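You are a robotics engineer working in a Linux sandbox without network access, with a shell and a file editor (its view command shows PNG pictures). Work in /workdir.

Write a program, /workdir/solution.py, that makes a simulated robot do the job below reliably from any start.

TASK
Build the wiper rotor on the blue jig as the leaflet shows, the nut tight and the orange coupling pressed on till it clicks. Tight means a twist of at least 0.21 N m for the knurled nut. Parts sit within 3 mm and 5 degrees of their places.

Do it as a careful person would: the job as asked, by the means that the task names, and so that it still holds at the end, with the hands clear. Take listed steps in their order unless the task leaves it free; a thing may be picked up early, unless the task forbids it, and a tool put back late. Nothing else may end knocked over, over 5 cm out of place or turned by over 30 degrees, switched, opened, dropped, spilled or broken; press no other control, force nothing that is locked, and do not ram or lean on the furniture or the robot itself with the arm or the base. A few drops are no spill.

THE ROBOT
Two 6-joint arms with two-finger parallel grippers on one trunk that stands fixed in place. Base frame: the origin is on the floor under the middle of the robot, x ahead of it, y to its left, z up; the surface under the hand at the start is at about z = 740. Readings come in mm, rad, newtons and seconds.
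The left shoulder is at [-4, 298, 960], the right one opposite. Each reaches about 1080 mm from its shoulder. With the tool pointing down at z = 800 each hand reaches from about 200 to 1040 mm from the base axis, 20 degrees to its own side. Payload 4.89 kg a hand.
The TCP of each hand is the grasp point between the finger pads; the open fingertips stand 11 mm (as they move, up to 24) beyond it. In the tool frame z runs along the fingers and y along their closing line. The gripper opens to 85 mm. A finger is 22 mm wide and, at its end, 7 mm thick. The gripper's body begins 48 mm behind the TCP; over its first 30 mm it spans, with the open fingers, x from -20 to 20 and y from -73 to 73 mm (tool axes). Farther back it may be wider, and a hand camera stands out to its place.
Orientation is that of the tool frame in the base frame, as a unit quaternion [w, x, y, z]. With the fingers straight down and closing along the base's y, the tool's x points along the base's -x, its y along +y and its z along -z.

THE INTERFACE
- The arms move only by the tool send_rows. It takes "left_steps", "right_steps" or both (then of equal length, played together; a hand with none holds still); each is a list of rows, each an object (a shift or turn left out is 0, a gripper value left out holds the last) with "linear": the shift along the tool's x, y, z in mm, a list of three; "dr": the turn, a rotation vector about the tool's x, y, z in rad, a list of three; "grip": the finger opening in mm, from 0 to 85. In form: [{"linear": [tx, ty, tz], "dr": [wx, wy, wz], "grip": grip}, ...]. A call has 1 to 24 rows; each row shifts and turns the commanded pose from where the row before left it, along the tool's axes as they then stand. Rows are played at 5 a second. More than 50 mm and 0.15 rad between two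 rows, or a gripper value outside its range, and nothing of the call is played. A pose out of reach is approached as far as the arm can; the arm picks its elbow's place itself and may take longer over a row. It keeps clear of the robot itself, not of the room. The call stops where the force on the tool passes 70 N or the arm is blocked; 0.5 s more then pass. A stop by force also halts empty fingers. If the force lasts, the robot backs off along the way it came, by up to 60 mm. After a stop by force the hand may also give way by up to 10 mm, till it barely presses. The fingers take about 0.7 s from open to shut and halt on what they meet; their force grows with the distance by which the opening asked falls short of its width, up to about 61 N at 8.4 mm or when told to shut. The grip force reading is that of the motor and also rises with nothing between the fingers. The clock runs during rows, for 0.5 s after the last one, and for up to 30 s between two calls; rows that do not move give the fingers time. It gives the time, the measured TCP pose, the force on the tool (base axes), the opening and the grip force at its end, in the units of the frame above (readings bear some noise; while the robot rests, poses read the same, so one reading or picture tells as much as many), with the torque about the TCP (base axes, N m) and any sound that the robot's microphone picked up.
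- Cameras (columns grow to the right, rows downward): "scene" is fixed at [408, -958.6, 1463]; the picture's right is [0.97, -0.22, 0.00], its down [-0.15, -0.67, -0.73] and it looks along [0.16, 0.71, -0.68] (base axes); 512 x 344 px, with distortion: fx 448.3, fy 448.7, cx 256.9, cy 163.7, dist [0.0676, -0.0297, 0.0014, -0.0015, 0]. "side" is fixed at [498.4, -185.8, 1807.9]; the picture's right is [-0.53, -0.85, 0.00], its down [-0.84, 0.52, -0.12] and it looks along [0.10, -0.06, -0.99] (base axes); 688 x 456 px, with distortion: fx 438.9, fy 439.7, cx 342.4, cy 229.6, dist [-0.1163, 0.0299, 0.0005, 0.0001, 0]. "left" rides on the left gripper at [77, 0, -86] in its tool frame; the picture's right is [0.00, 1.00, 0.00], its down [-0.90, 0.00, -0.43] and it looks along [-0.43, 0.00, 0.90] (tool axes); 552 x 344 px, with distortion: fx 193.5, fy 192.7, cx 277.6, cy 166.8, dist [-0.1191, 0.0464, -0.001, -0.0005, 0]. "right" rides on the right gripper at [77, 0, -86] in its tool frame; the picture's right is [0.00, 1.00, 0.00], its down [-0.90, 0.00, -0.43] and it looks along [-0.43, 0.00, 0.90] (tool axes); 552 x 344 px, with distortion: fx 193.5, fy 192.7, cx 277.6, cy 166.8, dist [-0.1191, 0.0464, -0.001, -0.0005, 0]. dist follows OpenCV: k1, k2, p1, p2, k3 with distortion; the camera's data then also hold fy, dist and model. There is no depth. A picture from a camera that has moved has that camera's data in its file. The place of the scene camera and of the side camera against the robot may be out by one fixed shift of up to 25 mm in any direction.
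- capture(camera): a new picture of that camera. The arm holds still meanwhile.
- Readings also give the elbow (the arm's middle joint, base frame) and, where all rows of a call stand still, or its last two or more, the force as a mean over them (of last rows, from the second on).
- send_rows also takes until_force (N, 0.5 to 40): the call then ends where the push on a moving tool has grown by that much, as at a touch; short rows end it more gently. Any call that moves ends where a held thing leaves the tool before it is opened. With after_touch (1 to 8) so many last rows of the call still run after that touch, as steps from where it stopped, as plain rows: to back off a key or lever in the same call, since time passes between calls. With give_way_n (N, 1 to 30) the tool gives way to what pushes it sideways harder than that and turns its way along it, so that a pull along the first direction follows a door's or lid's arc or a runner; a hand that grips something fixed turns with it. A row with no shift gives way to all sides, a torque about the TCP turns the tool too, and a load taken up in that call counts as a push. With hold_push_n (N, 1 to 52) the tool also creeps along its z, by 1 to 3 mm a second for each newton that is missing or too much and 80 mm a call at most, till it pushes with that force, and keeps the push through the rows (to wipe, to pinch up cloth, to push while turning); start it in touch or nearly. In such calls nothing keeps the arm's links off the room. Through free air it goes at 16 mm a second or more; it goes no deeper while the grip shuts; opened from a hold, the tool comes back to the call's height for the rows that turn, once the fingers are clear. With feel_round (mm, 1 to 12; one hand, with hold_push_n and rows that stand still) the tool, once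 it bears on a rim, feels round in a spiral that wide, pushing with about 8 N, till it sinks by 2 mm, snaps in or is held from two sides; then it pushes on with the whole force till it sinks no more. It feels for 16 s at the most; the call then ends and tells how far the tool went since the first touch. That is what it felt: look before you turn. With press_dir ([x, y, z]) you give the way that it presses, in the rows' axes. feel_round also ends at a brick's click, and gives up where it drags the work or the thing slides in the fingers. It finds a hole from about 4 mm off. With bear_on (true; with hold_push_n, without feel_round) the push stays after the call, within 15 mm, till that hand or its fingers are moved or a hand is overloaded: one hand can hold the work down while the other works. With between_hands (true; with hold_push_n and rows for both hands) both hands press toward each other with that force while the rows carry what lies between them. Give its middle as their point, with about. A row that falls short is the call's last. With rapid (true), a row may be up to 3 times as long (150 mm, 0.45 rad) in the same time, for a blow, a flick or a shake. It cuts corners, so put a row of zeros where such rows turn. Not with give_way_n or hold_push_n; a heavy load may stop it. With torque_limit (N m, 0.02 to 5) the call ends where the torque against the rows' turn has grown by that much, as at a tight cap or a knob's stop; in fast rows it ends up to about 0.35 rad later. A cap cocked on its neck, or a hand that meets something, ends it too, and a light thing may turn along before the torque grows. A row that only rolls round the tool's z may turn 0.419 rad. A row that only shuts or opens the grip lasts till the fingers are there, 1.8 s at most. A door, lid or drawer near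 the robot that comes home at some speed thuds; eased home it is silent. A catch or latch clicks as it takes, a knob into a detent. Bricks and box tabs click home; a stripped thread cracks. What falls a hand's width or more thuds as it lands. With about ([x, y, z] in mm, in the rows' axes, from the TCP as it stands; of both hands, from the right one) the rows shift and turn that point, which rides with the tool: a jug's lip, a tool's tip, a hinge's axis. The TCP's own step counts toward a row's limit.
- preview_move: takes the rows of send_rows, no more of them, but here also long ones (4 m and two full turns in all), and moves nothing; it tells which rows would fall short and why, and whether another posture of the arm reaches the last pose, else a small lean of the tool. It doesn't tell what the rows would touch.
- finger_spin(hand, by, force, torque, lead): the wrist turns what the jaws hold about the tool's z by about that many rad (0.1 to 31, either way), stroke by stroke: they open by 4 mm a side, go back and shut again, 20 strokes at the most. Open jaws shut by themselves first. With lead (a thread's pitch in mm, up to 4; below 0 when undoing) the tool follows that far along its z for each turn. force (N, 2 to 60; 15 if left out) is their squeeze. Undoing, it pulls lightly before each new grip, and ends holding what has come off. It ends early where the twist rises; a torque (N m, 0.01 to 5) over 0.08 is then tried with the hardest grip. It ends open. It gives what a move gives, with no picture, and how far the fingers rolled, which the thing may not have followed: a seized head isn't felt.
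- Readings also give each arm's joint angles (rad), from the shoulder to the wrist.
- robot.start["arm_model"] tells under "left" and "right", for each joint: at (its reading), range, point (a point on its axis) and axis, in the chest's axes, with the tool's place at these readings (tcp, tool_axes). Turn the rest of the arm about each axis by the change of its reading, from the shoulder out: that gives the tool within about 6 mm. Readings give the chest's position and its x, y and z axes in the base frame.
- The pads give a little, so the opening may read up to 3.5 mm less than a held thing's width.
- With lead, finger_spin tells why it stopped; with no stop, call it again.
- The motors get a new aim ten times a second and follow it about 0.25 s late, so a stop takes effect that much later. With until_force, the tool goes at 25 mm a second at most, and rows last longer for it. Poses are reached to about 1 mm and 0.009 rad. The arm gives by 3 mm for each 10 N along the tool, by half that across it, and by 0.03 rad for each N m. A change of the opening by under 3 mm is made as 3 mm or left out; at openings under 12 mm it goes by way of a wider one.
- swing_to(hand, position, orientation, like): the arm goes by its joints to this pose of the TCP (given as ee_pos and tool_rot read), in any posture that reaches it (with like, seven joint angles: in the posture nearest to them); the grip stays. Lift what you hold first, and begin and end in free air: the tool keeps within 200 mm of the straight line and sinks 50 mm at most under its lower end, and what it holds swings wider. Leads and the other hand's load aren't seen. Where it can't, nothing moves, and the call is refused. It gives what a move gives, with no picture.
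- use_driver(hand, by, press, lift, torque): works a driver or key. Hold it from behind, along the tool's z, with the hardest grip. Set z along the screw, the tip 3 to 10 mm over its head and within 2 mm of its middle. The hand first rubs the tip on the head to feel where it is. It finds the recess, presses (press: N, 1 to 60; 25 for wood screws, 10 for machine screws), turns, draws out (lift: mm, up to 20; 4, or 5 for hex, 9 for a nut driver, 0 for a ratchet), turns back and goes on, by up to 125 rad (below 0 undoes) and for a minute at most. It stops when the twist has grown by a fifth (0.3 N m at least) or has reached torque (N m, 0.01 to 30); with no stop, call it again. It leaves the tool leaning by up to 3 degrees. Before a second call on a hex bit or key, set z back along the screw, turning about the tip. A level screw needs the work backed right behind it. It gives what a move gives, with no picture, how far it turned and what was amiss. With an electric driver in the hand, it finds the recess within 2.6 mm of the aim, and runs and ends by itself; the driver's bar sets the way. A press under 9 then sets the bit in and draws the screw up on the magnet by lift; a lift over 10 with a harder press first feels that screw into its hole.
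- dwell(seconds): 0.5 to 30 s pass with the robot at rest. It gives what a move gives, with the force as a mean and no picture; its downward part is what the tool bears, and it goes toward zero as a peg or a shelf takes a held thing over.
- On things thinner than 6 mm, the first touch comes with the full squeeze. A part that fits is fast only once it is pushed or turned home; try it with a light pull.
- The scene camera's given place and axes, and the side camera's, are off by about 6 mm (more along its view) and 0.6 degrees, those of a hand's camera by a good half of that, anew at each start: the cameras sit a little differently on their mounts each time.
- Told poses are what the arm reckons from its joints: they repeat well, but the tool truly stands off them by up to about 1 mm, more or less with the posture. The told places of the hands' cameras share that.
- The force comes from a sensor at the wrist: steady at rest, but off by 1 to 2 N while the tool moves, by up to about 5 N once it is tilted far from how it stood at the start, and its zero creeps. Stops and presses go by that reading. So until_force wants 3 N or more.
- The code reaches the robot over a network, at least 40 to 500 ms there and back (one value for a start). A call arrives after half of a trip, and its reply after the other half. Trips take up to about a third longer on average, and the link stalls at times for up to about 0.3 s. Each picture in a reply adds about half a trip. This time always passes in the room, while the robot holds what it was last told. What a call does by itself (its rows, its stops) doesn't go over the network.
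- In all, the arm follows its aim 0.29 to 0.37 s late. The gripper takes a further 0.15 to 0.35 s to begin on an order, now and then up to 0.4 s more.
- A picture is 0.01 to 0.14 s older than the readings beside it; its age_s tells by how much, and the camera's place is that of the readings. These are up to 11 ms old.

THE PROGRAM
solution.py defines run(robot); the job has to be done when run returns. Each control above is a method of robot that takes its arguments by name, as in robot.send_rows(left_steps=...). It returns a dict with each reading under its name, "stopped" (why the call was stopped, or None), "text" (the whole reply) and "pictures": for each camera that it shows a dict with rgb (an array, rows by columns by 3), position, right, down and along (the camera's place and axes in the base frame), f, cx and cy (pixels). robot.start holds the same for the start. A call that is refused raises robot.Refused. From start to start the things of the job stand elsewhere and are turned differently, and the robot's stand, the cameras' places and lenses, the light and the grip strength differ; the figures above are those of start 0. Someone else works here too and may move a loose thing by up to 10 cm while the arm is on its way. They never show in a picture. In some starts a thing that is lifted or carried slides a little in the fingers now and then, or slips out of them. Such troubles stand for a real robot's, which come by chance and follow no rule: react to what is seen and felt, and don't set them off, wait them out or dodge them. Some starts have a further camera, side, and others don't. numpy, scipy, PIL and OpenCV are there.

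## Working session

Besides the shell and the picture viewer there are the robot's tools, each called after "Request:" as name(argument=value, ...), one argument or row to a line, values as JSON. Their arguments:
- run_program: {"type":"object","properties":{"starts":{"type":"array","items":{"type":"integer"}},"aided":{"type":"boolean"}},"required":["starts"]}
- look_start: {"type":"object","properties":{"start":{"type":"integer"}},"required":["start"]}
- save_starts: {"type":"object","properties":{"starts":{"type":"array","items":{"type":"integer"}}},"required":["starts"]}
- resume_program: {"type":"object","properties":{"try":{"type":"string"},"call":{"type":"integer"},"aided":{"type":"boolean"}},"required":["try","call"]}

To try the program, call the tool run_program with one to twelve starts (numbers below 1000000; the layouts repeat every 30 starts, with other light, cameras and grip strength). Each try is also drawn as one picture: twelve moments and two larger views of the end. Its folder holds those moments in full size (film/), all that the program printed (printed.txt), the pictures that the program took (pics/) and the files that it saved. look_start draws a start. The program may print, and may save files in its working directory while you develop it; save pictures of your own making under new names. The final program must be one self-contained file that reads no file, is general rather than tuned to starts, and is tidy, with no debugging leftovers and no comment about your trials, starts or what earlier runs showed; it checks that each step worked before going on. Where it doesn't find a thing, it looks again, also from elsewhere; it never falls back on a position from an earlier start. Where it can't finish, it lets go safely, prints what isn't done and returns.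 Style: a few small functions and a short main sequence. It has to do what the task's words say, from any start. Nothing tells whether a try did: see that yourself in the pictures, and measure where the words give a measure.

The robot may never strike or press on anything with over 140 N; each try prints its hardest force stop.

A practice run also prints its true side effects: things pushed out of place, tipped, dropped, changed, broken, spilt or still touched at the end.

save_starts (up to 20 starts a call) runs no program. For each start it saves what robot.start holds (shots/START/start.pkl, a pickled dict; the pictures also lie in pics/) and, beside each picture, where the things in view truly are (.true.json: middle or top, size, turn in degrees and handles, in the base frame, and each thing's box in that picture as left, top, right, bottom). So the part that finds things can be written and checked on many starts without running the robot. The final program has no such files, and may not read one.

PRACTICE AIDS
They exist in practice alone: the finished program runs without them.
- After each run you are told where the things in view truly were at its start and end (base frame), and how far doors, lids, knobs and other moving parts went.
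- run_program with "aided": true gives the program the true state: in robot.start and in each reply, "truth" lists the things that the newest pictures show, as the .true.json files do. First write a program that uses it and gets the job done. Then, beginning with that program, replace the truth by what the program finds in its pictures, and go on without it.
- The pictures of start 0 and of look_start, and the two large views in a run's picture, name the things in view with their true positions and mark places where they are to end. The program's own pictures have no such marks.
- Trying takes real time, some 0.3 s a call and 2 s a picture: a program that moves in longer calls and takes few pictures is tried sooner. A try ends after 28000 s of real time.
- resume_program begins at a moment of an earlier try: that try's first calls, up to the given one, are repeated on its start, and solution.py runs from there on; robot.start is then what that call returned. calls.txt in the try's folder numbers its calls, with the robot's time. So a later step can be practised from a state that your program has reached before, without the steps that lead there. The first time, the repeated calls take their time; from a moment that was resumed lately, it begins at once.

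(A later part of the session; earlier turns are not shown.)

```bash
cd /workdir && cat build.sh res.sh && wc -l src/* && cat src/1_arm.py src/2_view.py
```

```text
#!/bin/sh
# dev build (with debug lines); "./build.sh final" strips them
cd /workdir
if [ "$1" = final ]; then cat src/[1-6]_*.py | grep -v '# DBG' > solution.py
else cat src/[1-7]_*.py $1 > solution.py; fi
python3 -c "import solution"
#!/bin/sh
# res.sh START DONE UNTIL : builds the resume test
cd /workdir; ./build.sh src/9_res.py
python3 -c "
from dev import tjig
print('_JIG, _DONE, _UNTIL =', (tjig($1)+1).tolist(), ',$2,$3')" >> solution.py
  205 src/1_arm.py
  297 src/2_view.py
  173 src/3_find.py
  206 src/4_bench.py
  356 src/5_handle.py
  232 src/6_steps.py
   62 src/7_debug.py
   68 src/9_lay.py
   24 src/9_prev.py
   41 src/9_res.py
   11 src/9_torture.py
   16 src/old_dev.txt
 1691 total
"""Builds the wiper rotor on the blue jig.  Lengths are mm in the base frame, angles degrees."""
from collections import Counter
from copy import copy
from dataclasses import dataclass, replace
from functools import cache
from itertools import product

import cv2
import numpy as np
from scipy.ndimage import gaussian_filter1d
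from scipy.optimize import least_squares
from scipy.spatial.transform import Rotation

TABLE = 740.0
JIG_TOP = TABLE + 10
RAISED = TABLE + np.arange(0, 25, 6)    # levels at which a part may rest across others
TRAVEL = TABLE + 245            # TCP height at which the empty hand clears the rotor
FINGERTIPS = 23.6               # beyond the TCP, when shut
CAMERA = np.array([77.0, 0.0, -86.0])
UP = np.array([0.0, 0.0, 1.0])


class Trouble(Exception):
    """A step did not work as it should."""


class Lost(Trouble):
    """Something is not where it was thought to be; it is worth another look."""


def heading(angle):
    return np.stack([np.cos(np.radians(angle)), np.sin(np.radians(angle))], axis=-1)


def at(xy, z):
    return np.array([xy[0], xy[1], z], float)


def about_z(angle):
    return Rotation.from_euler("z", angle, degrees=True).as_matrix()


def tool_axes(yaw, tilt=0.0, spin=0.0):
    """Fingers down with the camera looking toward `yaw`; `tilt` leans the fingers that way too, `spin` rolls them."""
    return Rotation.from_euler("ZYZ", (yaw, 180 - tilt, spin), degrees=True).as_matrix()


# ---------------------------------------------------------------- arms

class Arm:
    def __init__(self, robot, side):
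        self.robot, self.side = robot, side
        self.base = np.array(robot.start["arm_model"][side]["point"][0]) + robot.start["chest position"]
        self.mount = np.zeros(6)    # correction of the camera's told pose
        self.seats = []             # the camera's told pose in the tool frame, at each picture
        self.held = None            # the Grasp on the part in the hand
        self.spin = 0.0             # the hand's roll about its fingers
        self.heard = ""
        self.read(robot.start)

    def read(self, reply):
        w, x, y, z = reply[self.side + "_tool_rot"]
        self.reply = reply
        self.pos = self.aim = np.array(reply[self.side + "_ee_pos"], float)
        self.axes = self.aim_axes = Rotation.from_quat([x, y, z, w]).as_matrix()
        self.width = reply[self.side + "_grip_width"]
        self.force = np.array(reply[self.side + "_ft_force"], float)  # DBG
        self.heard += " ".join(line for line in reply["text"].splitlines() if line.startswith("heard"))
        across = (self.axes @ about_z(-self.spin))[:, 1]
        yaw = np.degrees(np.arctan2(-across[0], across[1]))
        self.yaw = self.unwound(self.pos, yaw)
        self.tilt = np.degrees(np.arctan2(self.axes[:2, 2] @ heading(yaw), -self.axes[2, 2]))
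        return reply

    def bearing(self, pos):
        """Direction of the arm's plane when the wrist is over `pos`."""
        d = np.asarray(pos)[:2] - self.base[:2]
        offset = np.arcsin(min(134 / np.hypot(*d), 1)) * (1 if self.side == "left" else -1)
        return np.degrees(np.arctan2(d[1], d[0]) + offset)

    def unwound(self, pos, yaw):
        """The turn of `yaw` that lies within the wrist's range at `pos`."""
        bearing = self.bearing(pos)
        return bearing + (yaw - bearing + 180) % 360 - 180

    def wrist(self, pos, yaw, tilt):
        """Points along the wrist's links with the hand at a pose, or None where that is out of reach."""
        back, _, fingers = tool_axes(yaw, tilt).T
        middle = pos - 242 * fingers
        bearing = self.bearing(middle)
        lean = np.arctan2(fingers[:2] @ heading(bearing), -fingers[2])
        bend = middle - 100 * at(np.cos(lean) * heading(bearing), np.sin(lean))
        stretch = np.hypot((bend - self.base)[:2] @ heading(bearing), bend[2] - self.base[2])
        if not 172 < stretch < 803 or min(back @ (bend - middle) / 100, heading(yaw) @ heading(bearing)) < -0.94:
            return None
        forearm = bend + at(170 * heading(bearing + (90 if self.side == "left" else -90)), 0)
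        return np.vstack([np.linspace(middle, bend, 4), np.linspace(bend, forearm, 6)])

    def reaches(self, pos, yaw, tilt=0.0):
        return self.wrist(pos, yaw, tilt) is not None

    def send(self, rows, **options):
        torture(self, rows, options)  # DBG
        reply = self.read(self.robot.send_rows(**{self.side + "_steps": rows}, **options))
        log(self, rows, options)  # DBG
        if self.held and (self.width < self.held.width - 2.5 or "left the tool" in reply["text"]):
            name, self.held = self.held.name, None
            raise Lost(f"the {name} slipped out of the fingers")
        return reply

    def rows_to(self, pos, yaw, tilt, step):
        askew = Rotation.from_matrix(tool_axes(self.yaw, self.tilt, self.spin).T @ self.aim_axes).as_rotvec()
        turn = abs(yaw - self.yaw) + abs(tilt - self.tilt) + np.degrees(np.linalg.norm(askew))
        count = int(max(np.linalg.norm(pos - self.aim) / step, turn / 7.5)) + 1
        rows, axes = [], self.aim_axes
        for s in np.arange(1, count + 1) / count:
            then = tool_axes(self.yaw + s * (yaw - self.yaw), self.tilt + s * (tilt - self.tilt), self.spin)
            then = then @ Rotation.from_rotvec(askew * (1 - s)).as_matrix()
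            rows.append({"linear": (axes.T @ (pos - self.aim) / count).tolist(),
                         "dr": Rotation.from_matrix(axes.T @ then).as_rotvec().tolist()})
            axes = then
        return rows

    def route(self, pos, yaw, tilt, height):
        """Poses as (x, y, yaw, tilt) from here to there; where the straight way is out of reach, by a nearer place."""
        here, there = (*self.aim[:2], self.yaw, self.tilt), (*pos[:2], self.unwound(pos, yaw), tilt)
        if all(self.reaches(at(pose, height), *pose[2:]) for pose in np.linspace(here, there, 12)[1:-1]):
            return [here, there]
        outward = (self.aim[:2] + pos[:2]) / 2 - self.base[:2]
        inner = self.base[:2] + 480 * outward / np.linalg.norm(outward)
        return [here, (*inner, *here[2:]), (*inner, *there[2:]), there]

    def move(self, pos, yaw=None, tilt=None, step=45.0, **options):
        """Goes straight to a pose; returns why the move was stopped, or None."""
        pos = np.asarray(pos, float)
        yaw = self.yaw if yaw is None else self.unwound(pos, yaw)
        tilt = self.tilt if tilt is None else tilt
        rows = self.rows_to(pos, yaw, tilt, step)
        for first in range(0, len(rows), 24):
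            if self.send(rows[first:first + 24], **options)["stopped"]:
                return self.reply["stopped"]
        if np.linalg.norm(self.pos - pos) < 3:
            lag = Rotation.from_matrix(self.axes.T @ tool_axes(yaw, tilt, self.spin)).as_rotvec()
            self.aim = (self.pos + pos) / 2
            self.aim_axes = self.axes @ Rotation.from_rotvec(lag / 2).as_matrix()
            self.yaw, self.tilt = yaw, tilt
        return None

    def go(self, pos, yaw=None, tilt=None, step=45.0):
        """A move through free air."""
        for _ in range(3):
            why = self.move(pos, yaw, tilt, step)
            if why or np.linalg.norm(self.pos - pos) < 3:
                break
        if why or np.linalg.norm(self.pos - pos) > 6:
            raise Lost("the hand did not get to its place")

    def rise(self, z=TRAVEL, step=45.0):
        if self.pos[2] < z - 2:
            self.go(at(self.aim, z), step=step)

    def roll(self, spin):
        self.spin = spin
        self.go(self.aim)

    def travel(self, pos, yaw, tilt=0.0, height=TRAVEL):
        """Up, across and down to a pose."""
        self.rise(height)
        for pose in self.route(pos, yaw, tilt, max(height, pos[2]))[1:]:
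            self.go(at(pose, max(height, pos[2])), *pose[2:])
        if pos[2] < height:
            self.go(pos, yaw, tilt)

    def feel(self, pos, force=6.0):
        """Moves slowly toward `pos`; tells whether something was touched on the way."""
        return self.move(pos, step=4.5, until_force=force) is not None

    def grip(self, width):
        kept = self.aim, self.aim_axes, self.yaw, self.tilt
        self.send([{"grip": float(width)}, {}, {}])
        self.aim, self.aim_axes, self.yaw, self.tilt = kept

    def look(self):
        reply = self.robot.capture(camera=self.side)
        view = View(reply["pictures"][self.side], self.mount)
        log_look(self, reply)  # DBG
        self.seats.append(self.axes.T @ np.column_stack([view.told_eye - self.pos, view.told_axes]))
        return view

    def from_hand(self, views, tilt=0.0):
        """What stays the same in the views, with the TCP as the origin and the tool at yaw 0."""
        eye, right, down, along = (tool_axes(0, tilt) @ np.mean(self.seats, axis=0)).T
        rgb = np.median([view.picture["rgb"] for view in views], axis=0)
        return View(dict(views[0].picture, rgb=rgb, position=eye, right=right, down=down, along=along), self.mount)

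    def look_from(self, eye, yaw, tilt=0.0):
        """Takes a picture with the camera at `eye`, or as near to it as the arm reaches."""
        pos = eye - tool_axes(yaw, tilt) @ CAMERA
        inward = at(self.base - pos, 0)
        for _ in range(40):
            if self.reaches(pos, yaw, tilt):
                break
            pos = pos + inward * (0.015 if np.linalg.norm(inward) > 500 else -0.03)
        self.travel(pos, yaw, tilt)
        return self.look()


# ---------------------------------------------------------------- pictures

# Weights on (log brightness, log red/green, log blue/green), all taken against the table's colour.
WHITE = np.array([1.0, 0.0, 0.0])
BRASS = np.array([0.0, -0.7, -1.0])
ORANGE = np.array([0.0, 1.0, 0.5])
BLUE = np.array([0.0, -1.0, 1.0])
ANY = np.array([1.0, 3.0, 1.5])     # scales for an edge of unknown contrast


class View:
    """A hand camera's picture with the camera's corrected pose."""

    def __init__(self, picture, mount):
        self.picture = picture
        told = np.column_stack([picture["right"], picture["down"], picture["along"]])
        self.told_eye, self.told_axes = np.array(picture["position"]), Rotation.from_matrix(told).as_matrix()
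        self.remount(mount)
        log = np.log(picture["rgb"].astype(np.float32) + 6)
        colour = np.dstack([log.mean(axis=2), log[..., 0] - log[..., 1], log[..., 2] - log[..., 1]])
        rows = len(colour)
        self.colour = colour - np.median(colour[rows // 8:rows // 2].reshape(-1, 3), axis=0)
        hand = (self.colour[..., 0] < -0.9).astype(np.uint8)
        hand[:int(0.56 * rows)] = 0
        hand = cv2.dilate(hand, np.ones((13, 13), np.uint8))
        self.masked = np.where(hand[..., None] > 0, np.float32(np.nan), self.colour)

    def remount(self, mount):
        self.eye = self.told_eye + self.told_axes @ mount[:3]
        self.axes = self.told_axes @ Rotation.from_rotvec(np.radians(mount[3:])).as_matrix()

    def pixels(self, points):
        p = self.picture
        x, y, z = np.moveaxis(((points - self.eye) @ self.axes).astype(np.float32), -1, 0)
        x, y = (np.clip(c / np.maximum(z, 1e-3), -3, 3) for c in (x, y))
        k1, k2, p1, p2, k3 = (float(k) for k in p["dist"])
        r2 = x * x + y * y
        radial = 1 + r2 * (k1 + r2 * (k2 + r2 * k3))
        return (p["f"] * (x * radial + 2 * p1 * x * y + p2 * (r2 + 2 * x * x)) + p["cx"],
                p["fy"] * (y * radial + p1 * (r2 + 2 * y * y) + 2 * p2 * x * y) + p["cy"])

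    def sample(self, points, masked=True):
        """Colours seen at a 2-D array of points; NaN outside the picture and on the hand."""
        u, v = (c.astype(np.float32) for c in self.pixels(points))
        return cv2.remap(self.masked if masked else self.colour, u, v, cv2.INTER_CUBIC,
                         borderValue=(np.nan,) * 3)

    def without(self, obstacles):
        """This view with the columns masked out, but for the jig and the wall."""
        obstacles = obstacles[obstacles[:, 2] < 80]
        ring = np.pad(heading(np.arange(0, 360, 30)), ((0, 0), (0, 1)))
        tops = obstacles[:, None, [0, 1, 3]] + ring * (obstacles[:, None, 2:3] + 1)
        mask, view = np.zeros(self.colour.shape[:2], np.uint8), copy(self)
        for corners in np.dstack(self.pixels(np.hstack([tops, tops * (1, 1, 0) + TABLE * UP]))):
            cv2.fillConvexPoly(mask, cv2.convexHull(corners.round().astype(np.int32)), 1)
        view.masked = np.where(mask[..., None] > 0, np.float32(np.nan), self.masked)
        return view


class Plan:
    """The views' common top view of a level rectangle: what lies at height z is sharp in it."""

    def __init__(self, views, low, high, z, scale):
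        self.low, self.scale = np.asarray(low, float), scale
        x, y = np.meshgrid(*(np.arange(a, b, scale) for a, b in zip(low, high)), indexing="ij")
        points = np.dstack([x, y, np.full_like(x, z)])
        layers = [view.sample(points) for view in views]
        for view, layer in zip(views, layers):
            layer[np.hypot(x - view.eye[0], y - view.eye[1]) > 1.5 * (view.eye[2] - z)] = np.nan
        layers = np.sort(layers, axis=0)
        count = np.isfinite(layers).sum(axis=0, keepdims=True)
        middle = [np.take_along_axis(layers, np.maximum(count - k, 0) // 2, 0)[0] for k in (0, 1)]
        self.colour = (middle[0] + middle[1]) / 2

    def place(self, index):
        return self.low + self.scale * np.asarray(index)

    def blobs(self, tint, level):
        """Patches of one tint: (middle, area, long and short width, direction of the long one)."""
        mask = (np.nan_to_num(self.colour) @ tint > level).astype(np.uint8)
        mask = cv2.morphologyEx(mask, cv2.MORPH_CLOSE, np.ones((3, 3), np.uint8))
        found = []
        for outline in cv2.findContours(mask, cv2.RETR_EXTERNAL, cv2.CHAIN_APPROX_NONE)[0]:
            hull = cv2.convexHull(outline[:, 0, ::-1].copy())
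            middle, sides, angle = cv2.minAreaRect(hull)
            sides = (np.array(sides) + 1) * self.scale
            found.append((self.place(middle), cv2.contourArea(hull) * self.scale ** 2,
                          sides.max(), sides.min(), angle + 90 * sides.argmax()))
        return found

    def edge_field(self, tint):
        """Edge directions as complex numbers up to length 1; doubled angles where the sign is unknown."""
        image = cv2.GaussianBlur(self.colour, (5, 5), 1.0 / self.scale)
        slope = [-np.nan_to_num(np.gradient(image, self.scale, axis=k)) for k in (0, 1)]
        slope = slope[0] + 1j * slope[1]
        if tint is None:
            slope = slope * ANY
            return (slope ** 2).sum(axis=2) / ((abs(slope) ** 2).sum(axis=2) + 0.025 ** 2)
        slope = slope @ tint
        return slope / np.hypot(abs(slope), 0.03)

    def match(self, field, edges, yaw=0.0):
        """How well a set of edges fits at each place of the plan, from -1 to 1."""
        points, normals = edges.placed((0, 0), yaw)
        reach = int(abs(points[:, :2]).max() / self.scale) + 2
        kernel = np.zeros((2 * reach + 1,) * 2, complex)
        normals = (normals[:, 0] + 1j * normals[:, 1]) ** (2 if edges.tint is None else 1)
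        np.add.at(kernel, tuple(np.round(points[:, :2] / self.scale).astype(int).T + reach), normals / len(points))
        return sum(cv2.filter2D(f(field).astype(np.float32), -1, f(kernel).astype(np.float32),
                                borderType=cv2.BORDER_CONSTANT) for f in (np.real, np.imag))

    def search(self, name, edges, yaws, level):
        """The places and yaws at which a set of edges fits better than `level`, best first."""
        field = self.edge_field(edges.tint)
        scores = np.stack([self.match(field, edges, yaw) for yaw in yaws], axis=2)
        return [Part(name, self.place(index), yaws[scores[index].argmax()], scores[index].max())
                for index in self.peaks(scores.max(axis=2), level, 40)]

    def peaks(self, score, level, apart):
        """Indices of the local maxima above `level`, best first."""
        size = 2 * int(apart / self.scale) + 1
        tops = np.argwhere((score >= cv2.dilate(score, np.ones((size, size), np.uint8))) & (score > level))
        return sorted(map(tuple, tops), key=lambda index: -score[index])


@dataclass
class Edges:
    """Level edges of a part about its axis, heights above its foot.  `tint` falls along the normals."""
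    points: np.ndarray
    normals: np.ndarray
    tint: np.ndarray = None
    wall: float = 0.0       # where a wall of the same tint faces the camera, the edge lies this much lower

    def placed(self, xy, yaw, foot=0.0):
        turn = about_z(yaw)
        return self.points @ turn.T + at(xy, foot), self.normals @ turn.T

    def contrast(self, view, shifts, gap=1.0):
        """How sharply the edges stand out in a view when they are moved by each of the shifts."""
        inside, outside = (view.sample(self.points + shifts[:, None] + side * self.normals, masked=False)
                           for side in (-gap, gap))
        return np.tanh(2 * np.nan_to_num(inside - outside) @ self.tint).mean(axis=1)

    def trace(self, view, xy, yaw, foot, span, masked=True):
        """Looks across each edge point for the edge: (points, normals, offsets, NaN where there is none)."""
        points, normals = self.placed(xy, yaw, foot)
        points[((view.eye - points) * normals).sum(axis=1) > 0, 2] -= self.wall
        points, normals = points[np.isfinite(points[:, 2])], normals[np.isfinite(points[:, 2])]
        pixel = np.linalg.norm(view.eye - at(xy, foot + self.points[0, 2])) / view.picture["f"]
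        steps = np.arange(-span - 2 * pixel, span + 2 * pixel, pixel / 8)
        seen = view.sample(points[:, None] + normals[:, None] * steps[:, None], masked)
        shown = np.isfinite(seen).all(axis=(1, 2))
        slope = -8 * gaussian_filter1d(seen[shown], 5, axis=1, order=1)
        slope = np.linalg.norm(slope * ANY, axis=2) if self.tint is None else slope @ self.tint
        slope, steps = slope[:, 15:-15], steps[15:-15]
        best = slope.argmax(axis=1)
        clear = (best > 0) & (best < len(steps) - 1) & (slope.max(axis=1) > 0.025)
        return points[shown], normals[shown], np.where(clear, steps[best], np.nan)


def rim(radius, height, tint=None, wall=0.0, centres=((0, 0),)):
    """Circles; a negative radius stands for a hole's rim."""
    around = np.pad(heading(np.linspace(0, 360, int(np.clip(5 * abs(radius), 20, 120)), endpoint=False)), ((0, 0), (0, 1)))
    points = np.vstack([around * abs(radius) + at(centre, height) for centre in centres])
    return Edges(points, np.tile(around * np.sign(radius), (len(centres), 1)), tint, wall)


def star(height):
    """The outline that the shaft's foot and the top spider share."""
    sides = [((x, 11 * s), (0, s)) for x in np.arange(22, 48, 2.5) for s in (-1, 1)]
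    end = [((48, 0) + 11 * n, n) for n in heading(np.arange(-90, 91, 15))]
    hub = [(21 * n, n) for n in heading(np.arange(40, 81, 8))]
    arm = [(at(p, height), at(n, 0)) for p, n in sides + end + hub]
    return Edges(*(np.vstack([np.array(c) @ about_z(a).T for a in ARMS]) for c in zip(*arm)))


def lines(tint, *pieces):
    """Straight edges, each as (one end, the other, its normal, how many points)."""
    points, normals = zip(*[(np.linspace(a, b, count), [out] * count) for a, b, out, count in pieces])
    return Edges(np.vstack(points), np.vstack(normals), tint)


def mirrored(edges):
    return Edges(*(np.vstack([c, c * (1, -1, 1)]) for c in (edges.points, edges.normals)), edges.tint)


def oblong(length, width, tint=None, ends=(-1, 1)):
    """The outline of a lying cylinder, its axis along x."""
    x, y = length / 2, width / 2
    return mirrored(lines(tint, ((1 - x, y, y), (x - 1, y, y), (0, 1, 0), int(length // 2.5) + 3),
                          *[((s * x, 1, y), (s * x, y - 1.5, y), (s, 0, 0), int(width // 5) + 1) for s in ends]))


def grid(*axes):
    return np.stack(np.meshgrid(*axes, indexing="ij"), axis=-1).reshape(-1, len(axes))


def fit(shape, views, xy, yaw=0.0, foot=TABLE, spans=(4, 2, 1.5), masked=True):
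    """Pulls a shape onto the edges in the views: (xy, yaw, share of its edges that agree)."""
    xy, share = np.array(xy, float), 0.0
    for span in spans:
        traced = [edges.trace(view, xy, yaw, foot, span, masked) for view in views for edges in shape]
        points, normals, offsets = (np.concatenate(c) for c in zip(*traced))
        good = np.isfinite(offsets)
        if good.sum() < 12:
            return xy, yaw, 0.0
        arm, n = points[good, :2] - xy, normals[good, :2]
        effect = np.column_stack([n, np.radians(arm[:, 0] * n[:, 1] - arm[:, 1] * n[:, 0])])
        weights = np.ones(len(n))
        for _ in range(12):
            change = np.linalg.solve(effect.T * weights @ effect + 1e-3 * np.eye(3), effect.T * weights @ offsets[good])
            miss = offsets[good] - effect @ change
            weights = 1 / (1 + (miss / (0.25 * span)) ** 2)
        xy, yaw = xy + change[:2], yaw + change[2]
        share = (abs(miss) < 0.8).sum() / max(len(offsets), sum(len(e.points) for e in shape) * 0.6)
    return xy, yaw, share


def bar_scores(views, feet, tips, radius):
    """How clearly a round bar shows in the views, from 0 to 1, for each pair of ends."""
    axis = np.linspace(feet, tips, 24, axis=1)
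    scores = []
    for view in views:
        side = np.cross(view.eye - axis, (tips - feet)[:, None])
        side /= np.linalg.norm(side, axis=2, keepdims=True)
        gap = 0.7 * np.linalg.norm(view.eye - axis.mean(axis=(0, 1))) / view.picture["f"]
        for sign in (-1, 1):
            step = view.sample(axis + sign * (radius + gap) * side) - view.sample(axis + sign * (radius - gap) * side)
            step = np.linalg.norm(step.reshape(len(axis), 4, 6, 3).mean(axis=2) * ANY, axis=2)
            scores.append(step / (step + 0.12))
    scores = np.concatenate(scores, axis=1)
    return np.nansum(scores, axis=1) / np.maximum(np.isfinite(scores).sum(axis=1), 8)


def find_bar(views, foot, bare, radius, reach):
    """A bar that leans from `foot` and is bare between two heights over it: (its lean per mm of height, score)."""
    lean = np.zeros(2)
    for reach, count in (reach, 29), (reach / 12, 13):
        leans = lean + grid(*[np.linspace(-reach, reach, count)] * 2)
        scores = bar_scores(views, *[foot + height * np.insert(leans, 2, 1, axis=1) for height in bare], radius)
        lean = leans[scores.argmax()]
    return lean, scores.max()


# ---------------------------------------------------------------- the parts

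ARMS = (0, 120, 240)
SOCKETS = 48 * heading(ARMS)
BOLTS = 70 * heading((60, 180, 300))
PINS = np.vstack([36 * heading(ARMS) + side * heading(np.add(ARMS, 90)) for side in (-15.5, 15.5)])
JIG = [rim(81.1, 8, BLUE, wall=np.nan), rim(5.6, 13.8, WHITE, centres=BOLTS)]
STEM = 16.0                     # the shaft's width below its thread
WALL = 428.0                    # behind the jig
RACK_SLOTS = np.array([(0, 0), (0, 45), (0, -45)])
RACK_FLOOR = TABLE + 4
RACK = mirrored(lines(-WHITE, ((-15, 2, 3), (-15, 80, 3), (-1, 0, 0), 20), ((-13, 82, 3), (13, 82, 3), (0, 1, 0), 12),
                      ((15, 68, 3), (15, 80, 3), (1, 0, 0), 6)))
LEAFLET = lines(WHITE, ((0, -210, 3), (0, 210, 3), (-1, 0, 0), 71))
# The open finger pads as the hand's camera sees them, with the TCP at the origin and the tool upright.
PADS = mirrored(lines(-WHITE, ((-9.2, 47.5, -9.2), (-9.2, 49, -9.2), (-1, 0, 0), 6),
                      ((-6.2, 42.2, -9.2), (6.9, 42.3, -9.2), (0, -1, 0), 10),
                      ((13, 43.8, -5.2), (13, 43.7, 22.2), (0.44, -0.9, 0), 12)))


@dataclass
class Kind:
    shape: list
    radius: float
    height: float
    width: float        # between the fingers
    hang: float         # from the TCP down to the part's foot
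    side: Edges = None  # its outline when it lies
    proud: float = 0.0  # how far over its place it first comes to rest


KINDS = {
    "shaft": Kind([star(8)], 60, 184, 11.6, 159),
    "rod": Kind([], 4, 134, 8, 116, oblong(133, 7)),
    "bush": Kind([rim(8.4, 11, BRASS, wall=8), rim(-4.2, 11, WHITE)], 9, 12, 17.8, 26.5, oblong(13, 17, BRASS)),
    "roller": Kind([rim(12, 31, WHITE), rim(-4.6, 31, WHITE)], 12, 32, 23.7, 28, oblong(33, 23, WHITE)),
    "spider": Kind([star(7.5), rim(-7, 18, WHITE), rim(-4.4, 7.5, centres=SOCKETS)], 60, 18, 29.7, 33.5),
    "disc": Kind([rim(49.4, 2), rim(-7, 13, WHITE)], 50, 13, 27.4, 28),
    "nut": Kind([rim(15.2, 11, BRASS, wall=8), rim(-6.6, 11, WHITE)], 16, 12, 31.6, 26, oblong(13, 30, BRASS), 10),
    "coupling": Kind([rim(12.7, 19.5, ORANGE, wall=17.5)], 13, 27, 25.7, 29, oblong(26, 25, ORANGE, [-1]), 9),
}
BORE = rim(-4, 27, WHITE)       # of an inverted coupling

# The leaflet's order: the part, its rod (None on the shaft), and the height of its foot when it is in place.
STEPS = ([("shaft", None, JIG_TOP)]
         + [(name, rod, JIG_TOP + height)
            for name, height in [("rod", 4), ("bush", 16), ("roller", 28), ("roller", 60), ("roller", 92)]
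            for rod in range(3)]
         + [(name, None, JIG_TOP + height)
            for name, height in [("spider", 126), ("disc", 144), ("nut", 157), ("coupling", 169)]])
ROD_FOOT, ROLLER_TOP, ROD_TIP, SHAFT_TIP = JIG_TOP + 4, JIG_TOP + 124, JIG_TOP + 138, JIG_TOP + 184
```

```bash
cd /workdir && cat src/3_find.py
```

```text
@dataclass(eq=False)
class Part:
    name: str
    xy: np.ndarray
    yaw: float = 0.0
    score: float = 0.0
    floor: float = TABLE
    pose: str = "upright"   # or "inverted"; "askew", with xy where it is gripped; "lying", with yaw from foot to top

    def around(self, points):
        """Points given about the part's own axis, on the table."""
        return self.xy + points @ about_z(self.yaw)[:2, :2].T


def find_jig(arm):
    """The jig's rough place, from the first of several viewpoints that shows it."""
    for eye in [(540, -250), (680, -250), (400, -250), (540, -550), (540, 0), (680, -550)]:
        view = arm.look_from(at(eye, TABLE + 420), 0)
        plan = Plan([view], (250, -900), (1150, 400), JIG_TOP - 3, 2.0)
        for xy, area, long, short, _ in plan.blobs(BLUE, 0.22):
            if 145 < short and long < 190 and area < 0.87 * long * short:
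                return xy
    raise Trouble("the blue jig was not found")


def calibrate(arm, views, jig=None):
    """Fits the camera's mount to the open fingers in the views, and to the jig if that is given."""
    def misses(guess):
        found = [guess[:6] / (8, 8, 16, 0.3, 0.3, 0.3)]
        for view, rays, points, normals in sightings:
            view.remount(guess[:6])
            rays = rays @ view.axes.T
            if view is not hand:
                points, normals = points @ about_z(guess[8]).T + at(guess[6:], 0), normals @ about_z(guess[8]).T
            hits = view.eye + rays * ((points[:, 2] - view.eye[2]) / rays[:, 2])[:, None]
            found.append(((hits - points) * normals).sum(axis=1) * (3 if view is hand else 1))
        return np.concatenate(found)

    def sight(view, edges, xy, yaw, foot, span):
        view.remount(guess[:6])
        points, normals, offsets = edges.trace(view, xy, yaw, foot, span, masked=view is not hand)
        good, turn = np.isfinite(offsets), about_z(yaw)
        rays = (points + normals * offsets[:, None] - view.eye) @ view.axes
        return view, rays[good], (points[good] - at(xy, 0)) @ turn, normals[good] @ turn

    hand = arm.from_hand(views)
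    hand.remount(np.zeros(6))
    shifts = grid(np.arange(-10, 10.1), np.arange(-8, 8.1), np.arange(-14, 14.1, 2))
    shift = shifts[PADS.contrast(hand, shifts).argmax()]
    guess = np.concatenate([-shift @ hand.axes, np.zeros(3), at(jig.xy, jig.yaw) if jig else np.zeros(3)])
    for span in (11, 6, 4, 2.5, 2):
        if jig and span == 4:
            yaws = np.arange(-60, 60.0)
            bolts = np.array([[at(xy, JIG_TOP + 2) for xy in Part("jig", guess[6:8], a).around(BOLTS)] for a in yaws])
            guess[8] = yaws[np.nansum([view.sample(bolts)[..., 0] for view in views], axis=(0, 2)).argmax()]
        sightings = [sight(hand, PADS, (0, 0), 0, 0, 1.5)]
        sightings += [sight(view, edges, guess[6:8], guess[8], TABLE, span)
                      for view in views if jig for edges in JIG[:1 if span > 5 else 2]]
        result = least_squares(misses, guess, loss="soft_l1", f_scale=span / 4)
        guess = result.x
    if len(result.fun) < (300 if jig else 40) or np.median(abs(result.fun)) > 0.9:
        raise Trouble("the hand camera could not be calibrated")
    arm.mount = guess[:6]
    note('mount', arm.mount, np.median(abs(result.fun)), guess[6:])  # DBG
    for view in views:
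        view.remount(arm.mount)
    if jig:
        jig.xy, jig.yaw = guess[6:8], guess[8]


def find_fixtures(views, jig):
    """The rack of rods, its x pointing away from the jig, and the leaflet's lower edge behind it."""
    plan = Plan(views, jig.xy - 260, jig.xy + 260, TABLE + 3, 1.5)
    for rack in plan.search("rack", RACK, np.arange(-180, 180, 3), 0.6):
        rack.xy, rack.yaw, _ = fit([RACK], near(views, rack.xy, 8), rack.xy, rack.yaw)
        rack.yaw += 180 * (heading(rack.yaw) @ (rack.xy - jig.xy) < 0)
        plan = Plan(views, rack.xy - 330, rack.xy + 330, TABLE + 3, 3.0)
        for leaflet in plan.search("leaflet", LEAFLET, rack.yaw + np.arange(-8, 8.1), 0.6):
            return rack, leaflet
    raise Trouble("the rack or the leaflet was not found")


def near(views, xy, count=5):
    return sorted(views, key=lambda view: np.linalg.norm(view.eye - at(xy, TABLE)))[:count]


def best_apart(parts):
    parts = sorted(parts, key=lambda part: -part.score)
    return [part for k, part in enumerate(parts) if all(np.linalg.norm(part.xy - p.xy) > 20 for p in parts[:k])]


def find_racked(views, rack):
    """The rods that stand in the rack."""
    rods = [Part("rod", xy, 0, find_bar(near(views, xy, 8), at(xy, RACK_FLOOR), (46, 130), 4, 0.06)[1], RACK_FLOOR)
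            for xy in rack.around(RACK_SLOTS)]
    return [rod for rod in rods if rod.score > 0.5]


def has_stem(views, xy, floor):
    """Tells an upright shaft from a spider, or from nothing."""
    stem = bar_scores(near(views, xy), at(xy, floor + 45)[None], at(xy, floor + 120)[None], 8)[0]
    note('stem', xy, stem)  # DBG
    return stem > 0.46


def find_large(views, low, high):
    """The shaft, the spider and the disc, where they stand flat within a rectangle."""
    stars = {}
    for part in Plan(views, low, high, TABLE + 8, 1.5).search("spider", star(8), np.arange(0, 120, 5), 0.42):
        part.xy, part.yaw, _ = fit(KINDS["shaft"].shape, near(views, part.xy), part.xy, part.yaw)
        part.name = "shaft" if has_stem(views, part.xy, TABLE) else "spider"
        stars.setdefault(part.name, part)
    return [*stars.values(), *Plan(views, low, high, TABLE + 2, 1.5).search("disc", KINDS["disc"].shape[0], [0], 0.42)]


def find_askew(views, name, low, high):
    """Places within a rectangle where a shaft, spider or disc may rest on something, the best first."""
    edges, found = KINDS[name].shape[0], []
    for floor in RAISED:
        plan = Plan(views, low, high, floor + edges.points[0, 2], 1.5)
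        found += [replace(part, floor=floor, pose="askew")
                  for part in plan.search(name, edges, [0] if name == "disc" else np.arange(0, 120, 5), 0.42)]
    found = best_apart(found)
    for part in found if name == "shaft" else []:
        lean, part.score = find_bar(near(views, part.xy, 8), at(part.xy, part.floor), (45, 120), 8, 0.4)
        part.xy = part.xy + lean * KINDS[name].hang
    return [part for part in found if part.score > 0.42]


def find_toppled(views, low, high):
    """Places within a rectangle where the shaft may lie, sloping from its foot down to its tip, the best first."""
    def stem(height):
        return np.column_stack([middles + (height - 92) * 0.98 * heading(yaws), TABLE + 4 + rise * (1 - height / 184)])

    along, aside, turn, back, rise = grid(range(-52, 53, 4), range(-3, 4), range(-4, 5, 2), (0, 180), (31, 41)).T
    found = [part for z in (TABLE + 20, TABLE + 30)
             for part in Plan(views, low, high, z, 1.5).search("shaft", oblong(70, 15), np.arange(0, 180, 5), 0.5)]
    found = best_apart(found)[:10]
    for part in found:
        yaws = part.yaw + turn + back
        middles = part.xy + along[:, None] * heading(yaws) + aside[:, None] * heading(yaws + 90)
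        scores = np.minimum(*[bar_scores(near(views, part.xy), stem(a), stem(b), radius)
                              for a, b, radius in [(15, 122, 8), (130, 180, 5.3)]])
        part.xy, part.yaw, part.score, part.pose = middles[scores.argmax()], yaws[scores.argmax()], scores.max(), "lying"
    return best_apart(part for part in found if part.score > 0.5)


def find_small(views, low, high, floor=TABLE):
    """Rollers, bushes, nuts and couplings that may stand within a rectangle."""
    plan = Plan(views, low, high, floor + 32, 1.5)
    field = plan.edge_field(WHITE)
    score = np.minimum(*(plan.match(field, edges) for edges in KINDS["roller"].shape))
    found = [Part("roller", plan.place(index), 0, score[index]) for index in plan.peaks(score, 0.72, 15)]
    plan = Plan(views, low, high, floor + 7, 1.5)
    for name, tint, level, least, most in [("bush", BRASS, 0.2, 11, 25), ("nut", BRASS, 0.2, 26, 42),
                                           ("coupling", ORANGE, 0.25, 20, 46)]:
        for xy, _, long, short, _ in plan.blobs(tint, level):
            if least < short and long < most:
                xy, _, share = fit(KINDS[name].shape, near(views, xy), xy, 0, floor)
                found.append(Part(name, xy, 0, share))
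    return found


def find_lying(views, name, low, high, floors):
    """Places within a rectangle where a part of that name may lie on one of several levels, the best first."""
    kind, found = KINDS[name], []
    yaws = np.arange(0, 360 if name == "coupling" else 180, 3 if name == "rod" else 10)
    for floor in floors:
        plan = Plan(views, low, high, floor + kind.radius + 2, 1.5 if max(high - low) > 300 else 1.0)
        found += [replace(part, floor=floor, pose="lying") for part in plan.search(name, kind.side, yaws, 0.45)]
    return best_apart(found)
```

```bash
cd /workdir && cat src/4_bench.py
```

```text
# ---------------------------------------------------------------- what stands where

def columns(places, radius, top):
    """Upright cylinders as rows of (x, y, radius, top)."""
    return np.array([(x, y, radius, top) for x, y in np.reshape(places, (-1, 2))]).reshape(-1, 4)


def bulk(part):
    """A part as columns."""
    kind, foot = KINDS[part.name], part.floor
    if part.pose == "lying":
        axis = part.around(grid(np.linspace(-1, 1, kind.height // 6 + 1) * max(kind.height / 2 - 4, 0), [0]))
        return columns(axis, kind.radius + 1, foot + 2 * kind.radius)
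    if part.name in ("shaft", "spider"):
        arms = part.around(np.vstack([SOCKETS, SOCKETS * 2 / 3]))
        return np.vstack([columns(arms, 12, foot + (16 if part.name == "shaft" else 8)), columns(part.xy, 21, foot + 8),
                          columns(part.xy, 8 if part.name == "shaft" else 15, foot + kind.height)])
    if part.name == "disc":
        return np.vstack([columns(part.xy, kind.radius, foot + 2), columns(part.xy, 14, foot + kind.height)])
    return columns(part.xy, kind.radius + 2 * (part.name == "rod"), foot + kind.height + 4 * (part.name == "rod"))


class Bench:
    """The arms, and what is known of the things on the table."""

    def __init__(self, robot):
        self.robot = robot
        self.left, self.arm = Arm(robot, "left"), Arm(robot, "right")
        self.jig = self.rack = self.leaflet = self.bare = None
        self.loose = []
        self.tips = []          # where the tips of the rods on the rotor lean to
        self.done = 0           # steps of the leaflet

    def seat(self, rod):
        return self.jig.xy if rod is None else self.jig.around(SOCKETS[rod])

    def floor(self, xy):
        return JIG_TOP if np.linalg.norm(xy - self.jig.xy) < 80 else TABLE

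    def on_jig(self, part):
        """Tells whether a standing part reaches over the jig's edge."""
        body = bulk(part)
        return min(np.linalg.norm(body[:, :2] - self.jig.xy, axis=1) - body[:, 2]) < 77

    def obstacles(self, done=None, but=None, used_up=False):
        """Everything but one loose part as columns, as it stands now or with so many steps done."""
        done = self.done if done is None else done
        gone = set(KINDS) - {name for name, _, _ in STEPS[done if used_up else 0:]}
        slope = [columns(self.leaflet.around(grid([back], np.arange(-205, 206, 20.5))), 12, TABLE + 1.73 * back)
                 for back in range(12, 160, 16)]
        wall = columns(self.jig.xy + (WALL + 1e5, 0), 1e5, TABLE + 1000)
        return np.vstack([wall, columns(self.jig.xy, 81, JIG_TOP), columns(self.jig.around(BOLTS), 6, JIG_TOP + 4),
                          columns(self.jig.around(PINS), 4, JIG_TOP + 12), *slope,
                          columns(self.rack.around(grid([0], np.arange(-72, 73, 8))), 16.5, TABLE + 32)]
                         + [bulk(part) for part in self.loose if part is not but and part.name not in gone]
                         + [bulk(Part(name, self.seat(rod), self.jig.yaw, floor=foot))
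                            for name, rod, foot in STEPS[:done]])

    def around(self, rod):
        """The obstacles but those that stand on a rod's own axis, or the shaft's."""
        obstacles = self.obstacles()
        return obstacles[np.linalg.norm(obstacles[:, :2] - self.seat(rod), axis=1) > 1]


def gap(points, obstacles):
    """The least distance from any of the points to any of the columns."""
    aside = np.linalg.norm(points[:, None, :2] - obstacles[:, :2], axis=2) - obstacles[:, 2]
    return np.maximum(aside, points[:, 2:] - obstacles[:, 3]).min(initial=99)


@cache
def underside(opening):
    """Points on the underside of the hand, in the tool frame."""
    half = opening / 2
    slabs = [(-11, 11, half, half + 7, 24), (-11, 11, half, half + 13, 18), (-14, 14, half, half + 30, -17),
             (-19, 19, 0, half + 44, -45), (-19, 19, 0, 70, -66), (-53, 0, 0, 20, -80), (62, 97, 0, 14, -81),
             (-26, 26, 0, 37, -95), (0, 70, 0, 20, -100)]
    points = np.vstack([grid(np.linspace(x0, x1, int(x1 - x0) // 9 + 2), np.linspace(y0, y1, int(y1 - y0) // 9 + 2), [z])
                        for x0, x1, y0, y1, z in slabs])
    points = np.vstack([points, grid([-42, 42], [0, 22], [-130, -165, -200, -235])])
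    return np.vstack([points, points * (1, -1, 1)])


@dataclass
class Grasp:
    """How the hand holds a part."""
    name: str
    width: float
    tilt: float             # of the hand, when the part is as it shall be put
    foot: np.ndarray        # the part's lowest point under its middle, from the TCP in the tool frame
    turn: float = 0.0       # the part's yaw less the hand's
    pose: str = "upright"
    spare: float = 13.0     # by how much the fingers open wider than the part

    def pos(self, xy, foot, yaw):
        """Where the TCP is when the part's foot is at a given place."""
        return at(xy, foot) - tool_axes(yaw, self.tilt) @ self.foot

    @property
    def opening(self):
        return self.width + self.spare

    @property
    def radius(self):
        kind = KINDS[self.name]
        return np.hypot(kind.radius, kind.height / 2 * (self.pose == "lying"))


def grasps(name):
    """The ways to hold a standing part, the plainest first, each with what it costs in mm of clearance."""
    for tilt in (0, 10, -10, 18, -18, 26, -26, 34):
        for aside, higher in {"bush": [(0, 0), (-5, 0), (5, 0)], "rod": [(0, 0), (0, 10)]}.get(name, [(0, 0)]):
            below = KINDS[name].hang - 18 + higher + (11 + abs(aside)) * abs(np.sin(np.radians(tilt)))
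            cost = 2 * bool(tilt) + abs(tilt) / 10 + abs(aside) / 4 + higher / 3
            yield Grasp(name, KINDS[name].width, tilt, (aside, 0, 18) - below * tool_axes(0, tilt)[2]), cost


def room(arm, pos, yaw, tilt, opening, obstacles, spin=0.0):
    """The room round the hand at a pose; -99 where that is out of reach."""
    wrist = arm.wrist(pos, yaw, tilt)
    if wrist is None or not arm.reaches(at(pos, TRAVEL), yaw, tilt):
        return -99.0
    aside = np.linalg.norm(obstacles[:, :2] - pos[:2], axis=1) - obstacles[:, 2]
    return min(gap(pos + underside(opening) @ tool_axes(yaw, tilt, spin).T, obstacles[aside < 170 + 2 * abs(tilt)]),
               gap(wrist - 48 * UP, obstacles + (0, 0, 40, 0)))


def best_yaw(arm, grasp, xy, foot, obstacles, yaws=None):
    """The yaw that leaves the hand the most room, within reason, and winds the wrist least: (yaw, room)."""
    yaws = np.arange(-180, 180, 7.5) if yaws is None else yaws
    rooms = [room(arm, grasp.pos(xy, foot, yaw), yaw, grasp.tilt, grasp.opening, obstacles) for yaw in yaws]
    best = np.argmax(np.minimum(rooms, 10) - abs(arm.unwound(xy, yaws) - arm.bearing(xy)) / 90)
    return yaws[best], rooms[best]


def plan_pick(arm, part, obstacles, upright=False):
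    """The best way for an arm to take a standing part, as (grasp, yaw), or None."""
    best, value = None, -np.inf
    for grasp, cost in grasps(part.name):
        grasp.spare += 6 * (part.pose == "askew")
        if 10 - cost > value and not (upright and grasp.tilt):
            yaw, free = best_yaw(arm, grasp, part.xy, part.floor, obstacles)
            if free >= 1.5 and min(free, 10) - cost > value:
                best, value = (grasp, yaw), min(free, 10) - cost
    return best


def turning(part):
    """Ways to take a part that lies or is inverted and give it a quarter turn, for plan_low."""
    for tilt, then in [(-52, 38), (38, -52)] + [(15, -75)] * (part.name == "shaft"):
        one_way = [180 * (tilt > 0)] if part.name in ("shaft", "coupling") else (0, 180)
        for turn in one_way if part.pose == "lying" else range(0, 360, 15):
            yield turn, 0, tilt, then, {"rod": 25, "shaft": -15}.get(part.name, 0), 13


def fetching(part):
    """Ways to take a lying part as it is, by its sides or its ends, for plan_low."""
    long = part.name == "rod"
    for turn, tilt, slide, (skew, spare) in product(
            range(0, 360, 180 if long else 90), (0, 15, -15, 30, -30, 45, -45),
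            (0, 20, -20, 40, -40, 55, -55) if long else (0, 4, -4, 8, -8), [(0, 13), (0, 6), (20, 13), (-20, 13)]):
        yield turn, skew, tilt, tilt, slide, spare


def plan_low(bench, arm, part, ways):
    """The best of some ways to take a part with the fingertips down on what it lies on: (grasp, pos, yaw, tilt)."""
    kind, obstacles = KINDS[part.name], bench.obstacles(but=part)
    best, value = None, -np.inf
    for turn, skew, tilt, then, slide, spare in ways:
        yaw, side = part.yaw + turn + skew, 1 if tilt >= 0 else -1
        width = STEM if part.name == "shaft" else kind.height if part.pose == "lying" and turn % 180 else kind.width
        cost = abs(tilt) / 20 + abs(slide) / kind.height * 8 + (width != kind.width) + abs(skew) / 5 + (13 - spare) / 2
        if 8 - cost <= value:
            continue
        axes, place = tool_axes(yaw, tilt), part.xy - side * slide * heading(part.yaw + turn)
        pos = at(place - side * (11 - abs(tilt) / 6.4) * heading(yaw), bench.floor(place) + 2) - axes @ (11 * side, 0, 24)
        free = room(arm, pos, yaw, tilt, width + spare, obstacles)
        if free >= 1.5 and min(free, 8) - cost > value and arm.reaches(at(pos, TRAVEL), yaw, then):
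            pose = "upright" if part.pose == "lying" and then != tilt else "lying"
            before, after = (min(kind.radius, 22) if p == "lying" else kind.height / 2 for p in (part.pose, pose))
            foot = axes.T @ (at(part.xy, bench.floor(part.xy) + before) - pos) * (1, 0, 1) - after * tool_axes(0, then)[2]
            best, value = (Grasp(part.name, width, then, foot, -turn, pose, spare), pos, yaw, tilt), min(free, 8) - cost
    return best


def plan_righting(bench, arm, part):
    """The next move for a part that is not upright: a quarter turn where there is room, else out into the open."""
    ends = np.array([at(xy, TABLE) for xy in bulk(part)[:, :2]])
    level = part.name != "rod" or gap(ends, bench.obstacles(but=part)) > 1
    return (level and plan_low(bench, arm, part, turning(part))
            or part.pose == "lying" and part.name != "shaft" and plan_low(bench, arm, part, fetching(part)))


def clear_height(arm, xy, yaw, obstacles):
    """The least TCP height at which the hand, its wrist and the held part pass safely over a place."""
    grasp, axes = arm.held, tool_axes(yaw, arm.held.tilt)
    foot, wrist = axes @ grasp.foot, arm.wrist(at(xy, TRAVEL), yaw, grasp.tilt)
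    bodies = [(underside(grasp.width) @ axes.T, 0), (foot[None] - 13 * UP, grasp.radius)]
    bodies += [] if wrist is None else [(wrist - at(xy, TRAVEL + 48), 40)]
    obstacles, height = obstacles[obstacles[:, 3] < TRAVEL + 99], TABLE + 55 - foot[2]
    for points, radius in bodies:
        aside = np.linalg.norm(xy + points[:, None, :2] - obstacles[:, :2], axis=2) - obstacles[:, 2] - radius
        height = np.max(obstacles[:, 3] + 12 - points[:, 2:], where=aside < 18, initial=height)
    return height
```

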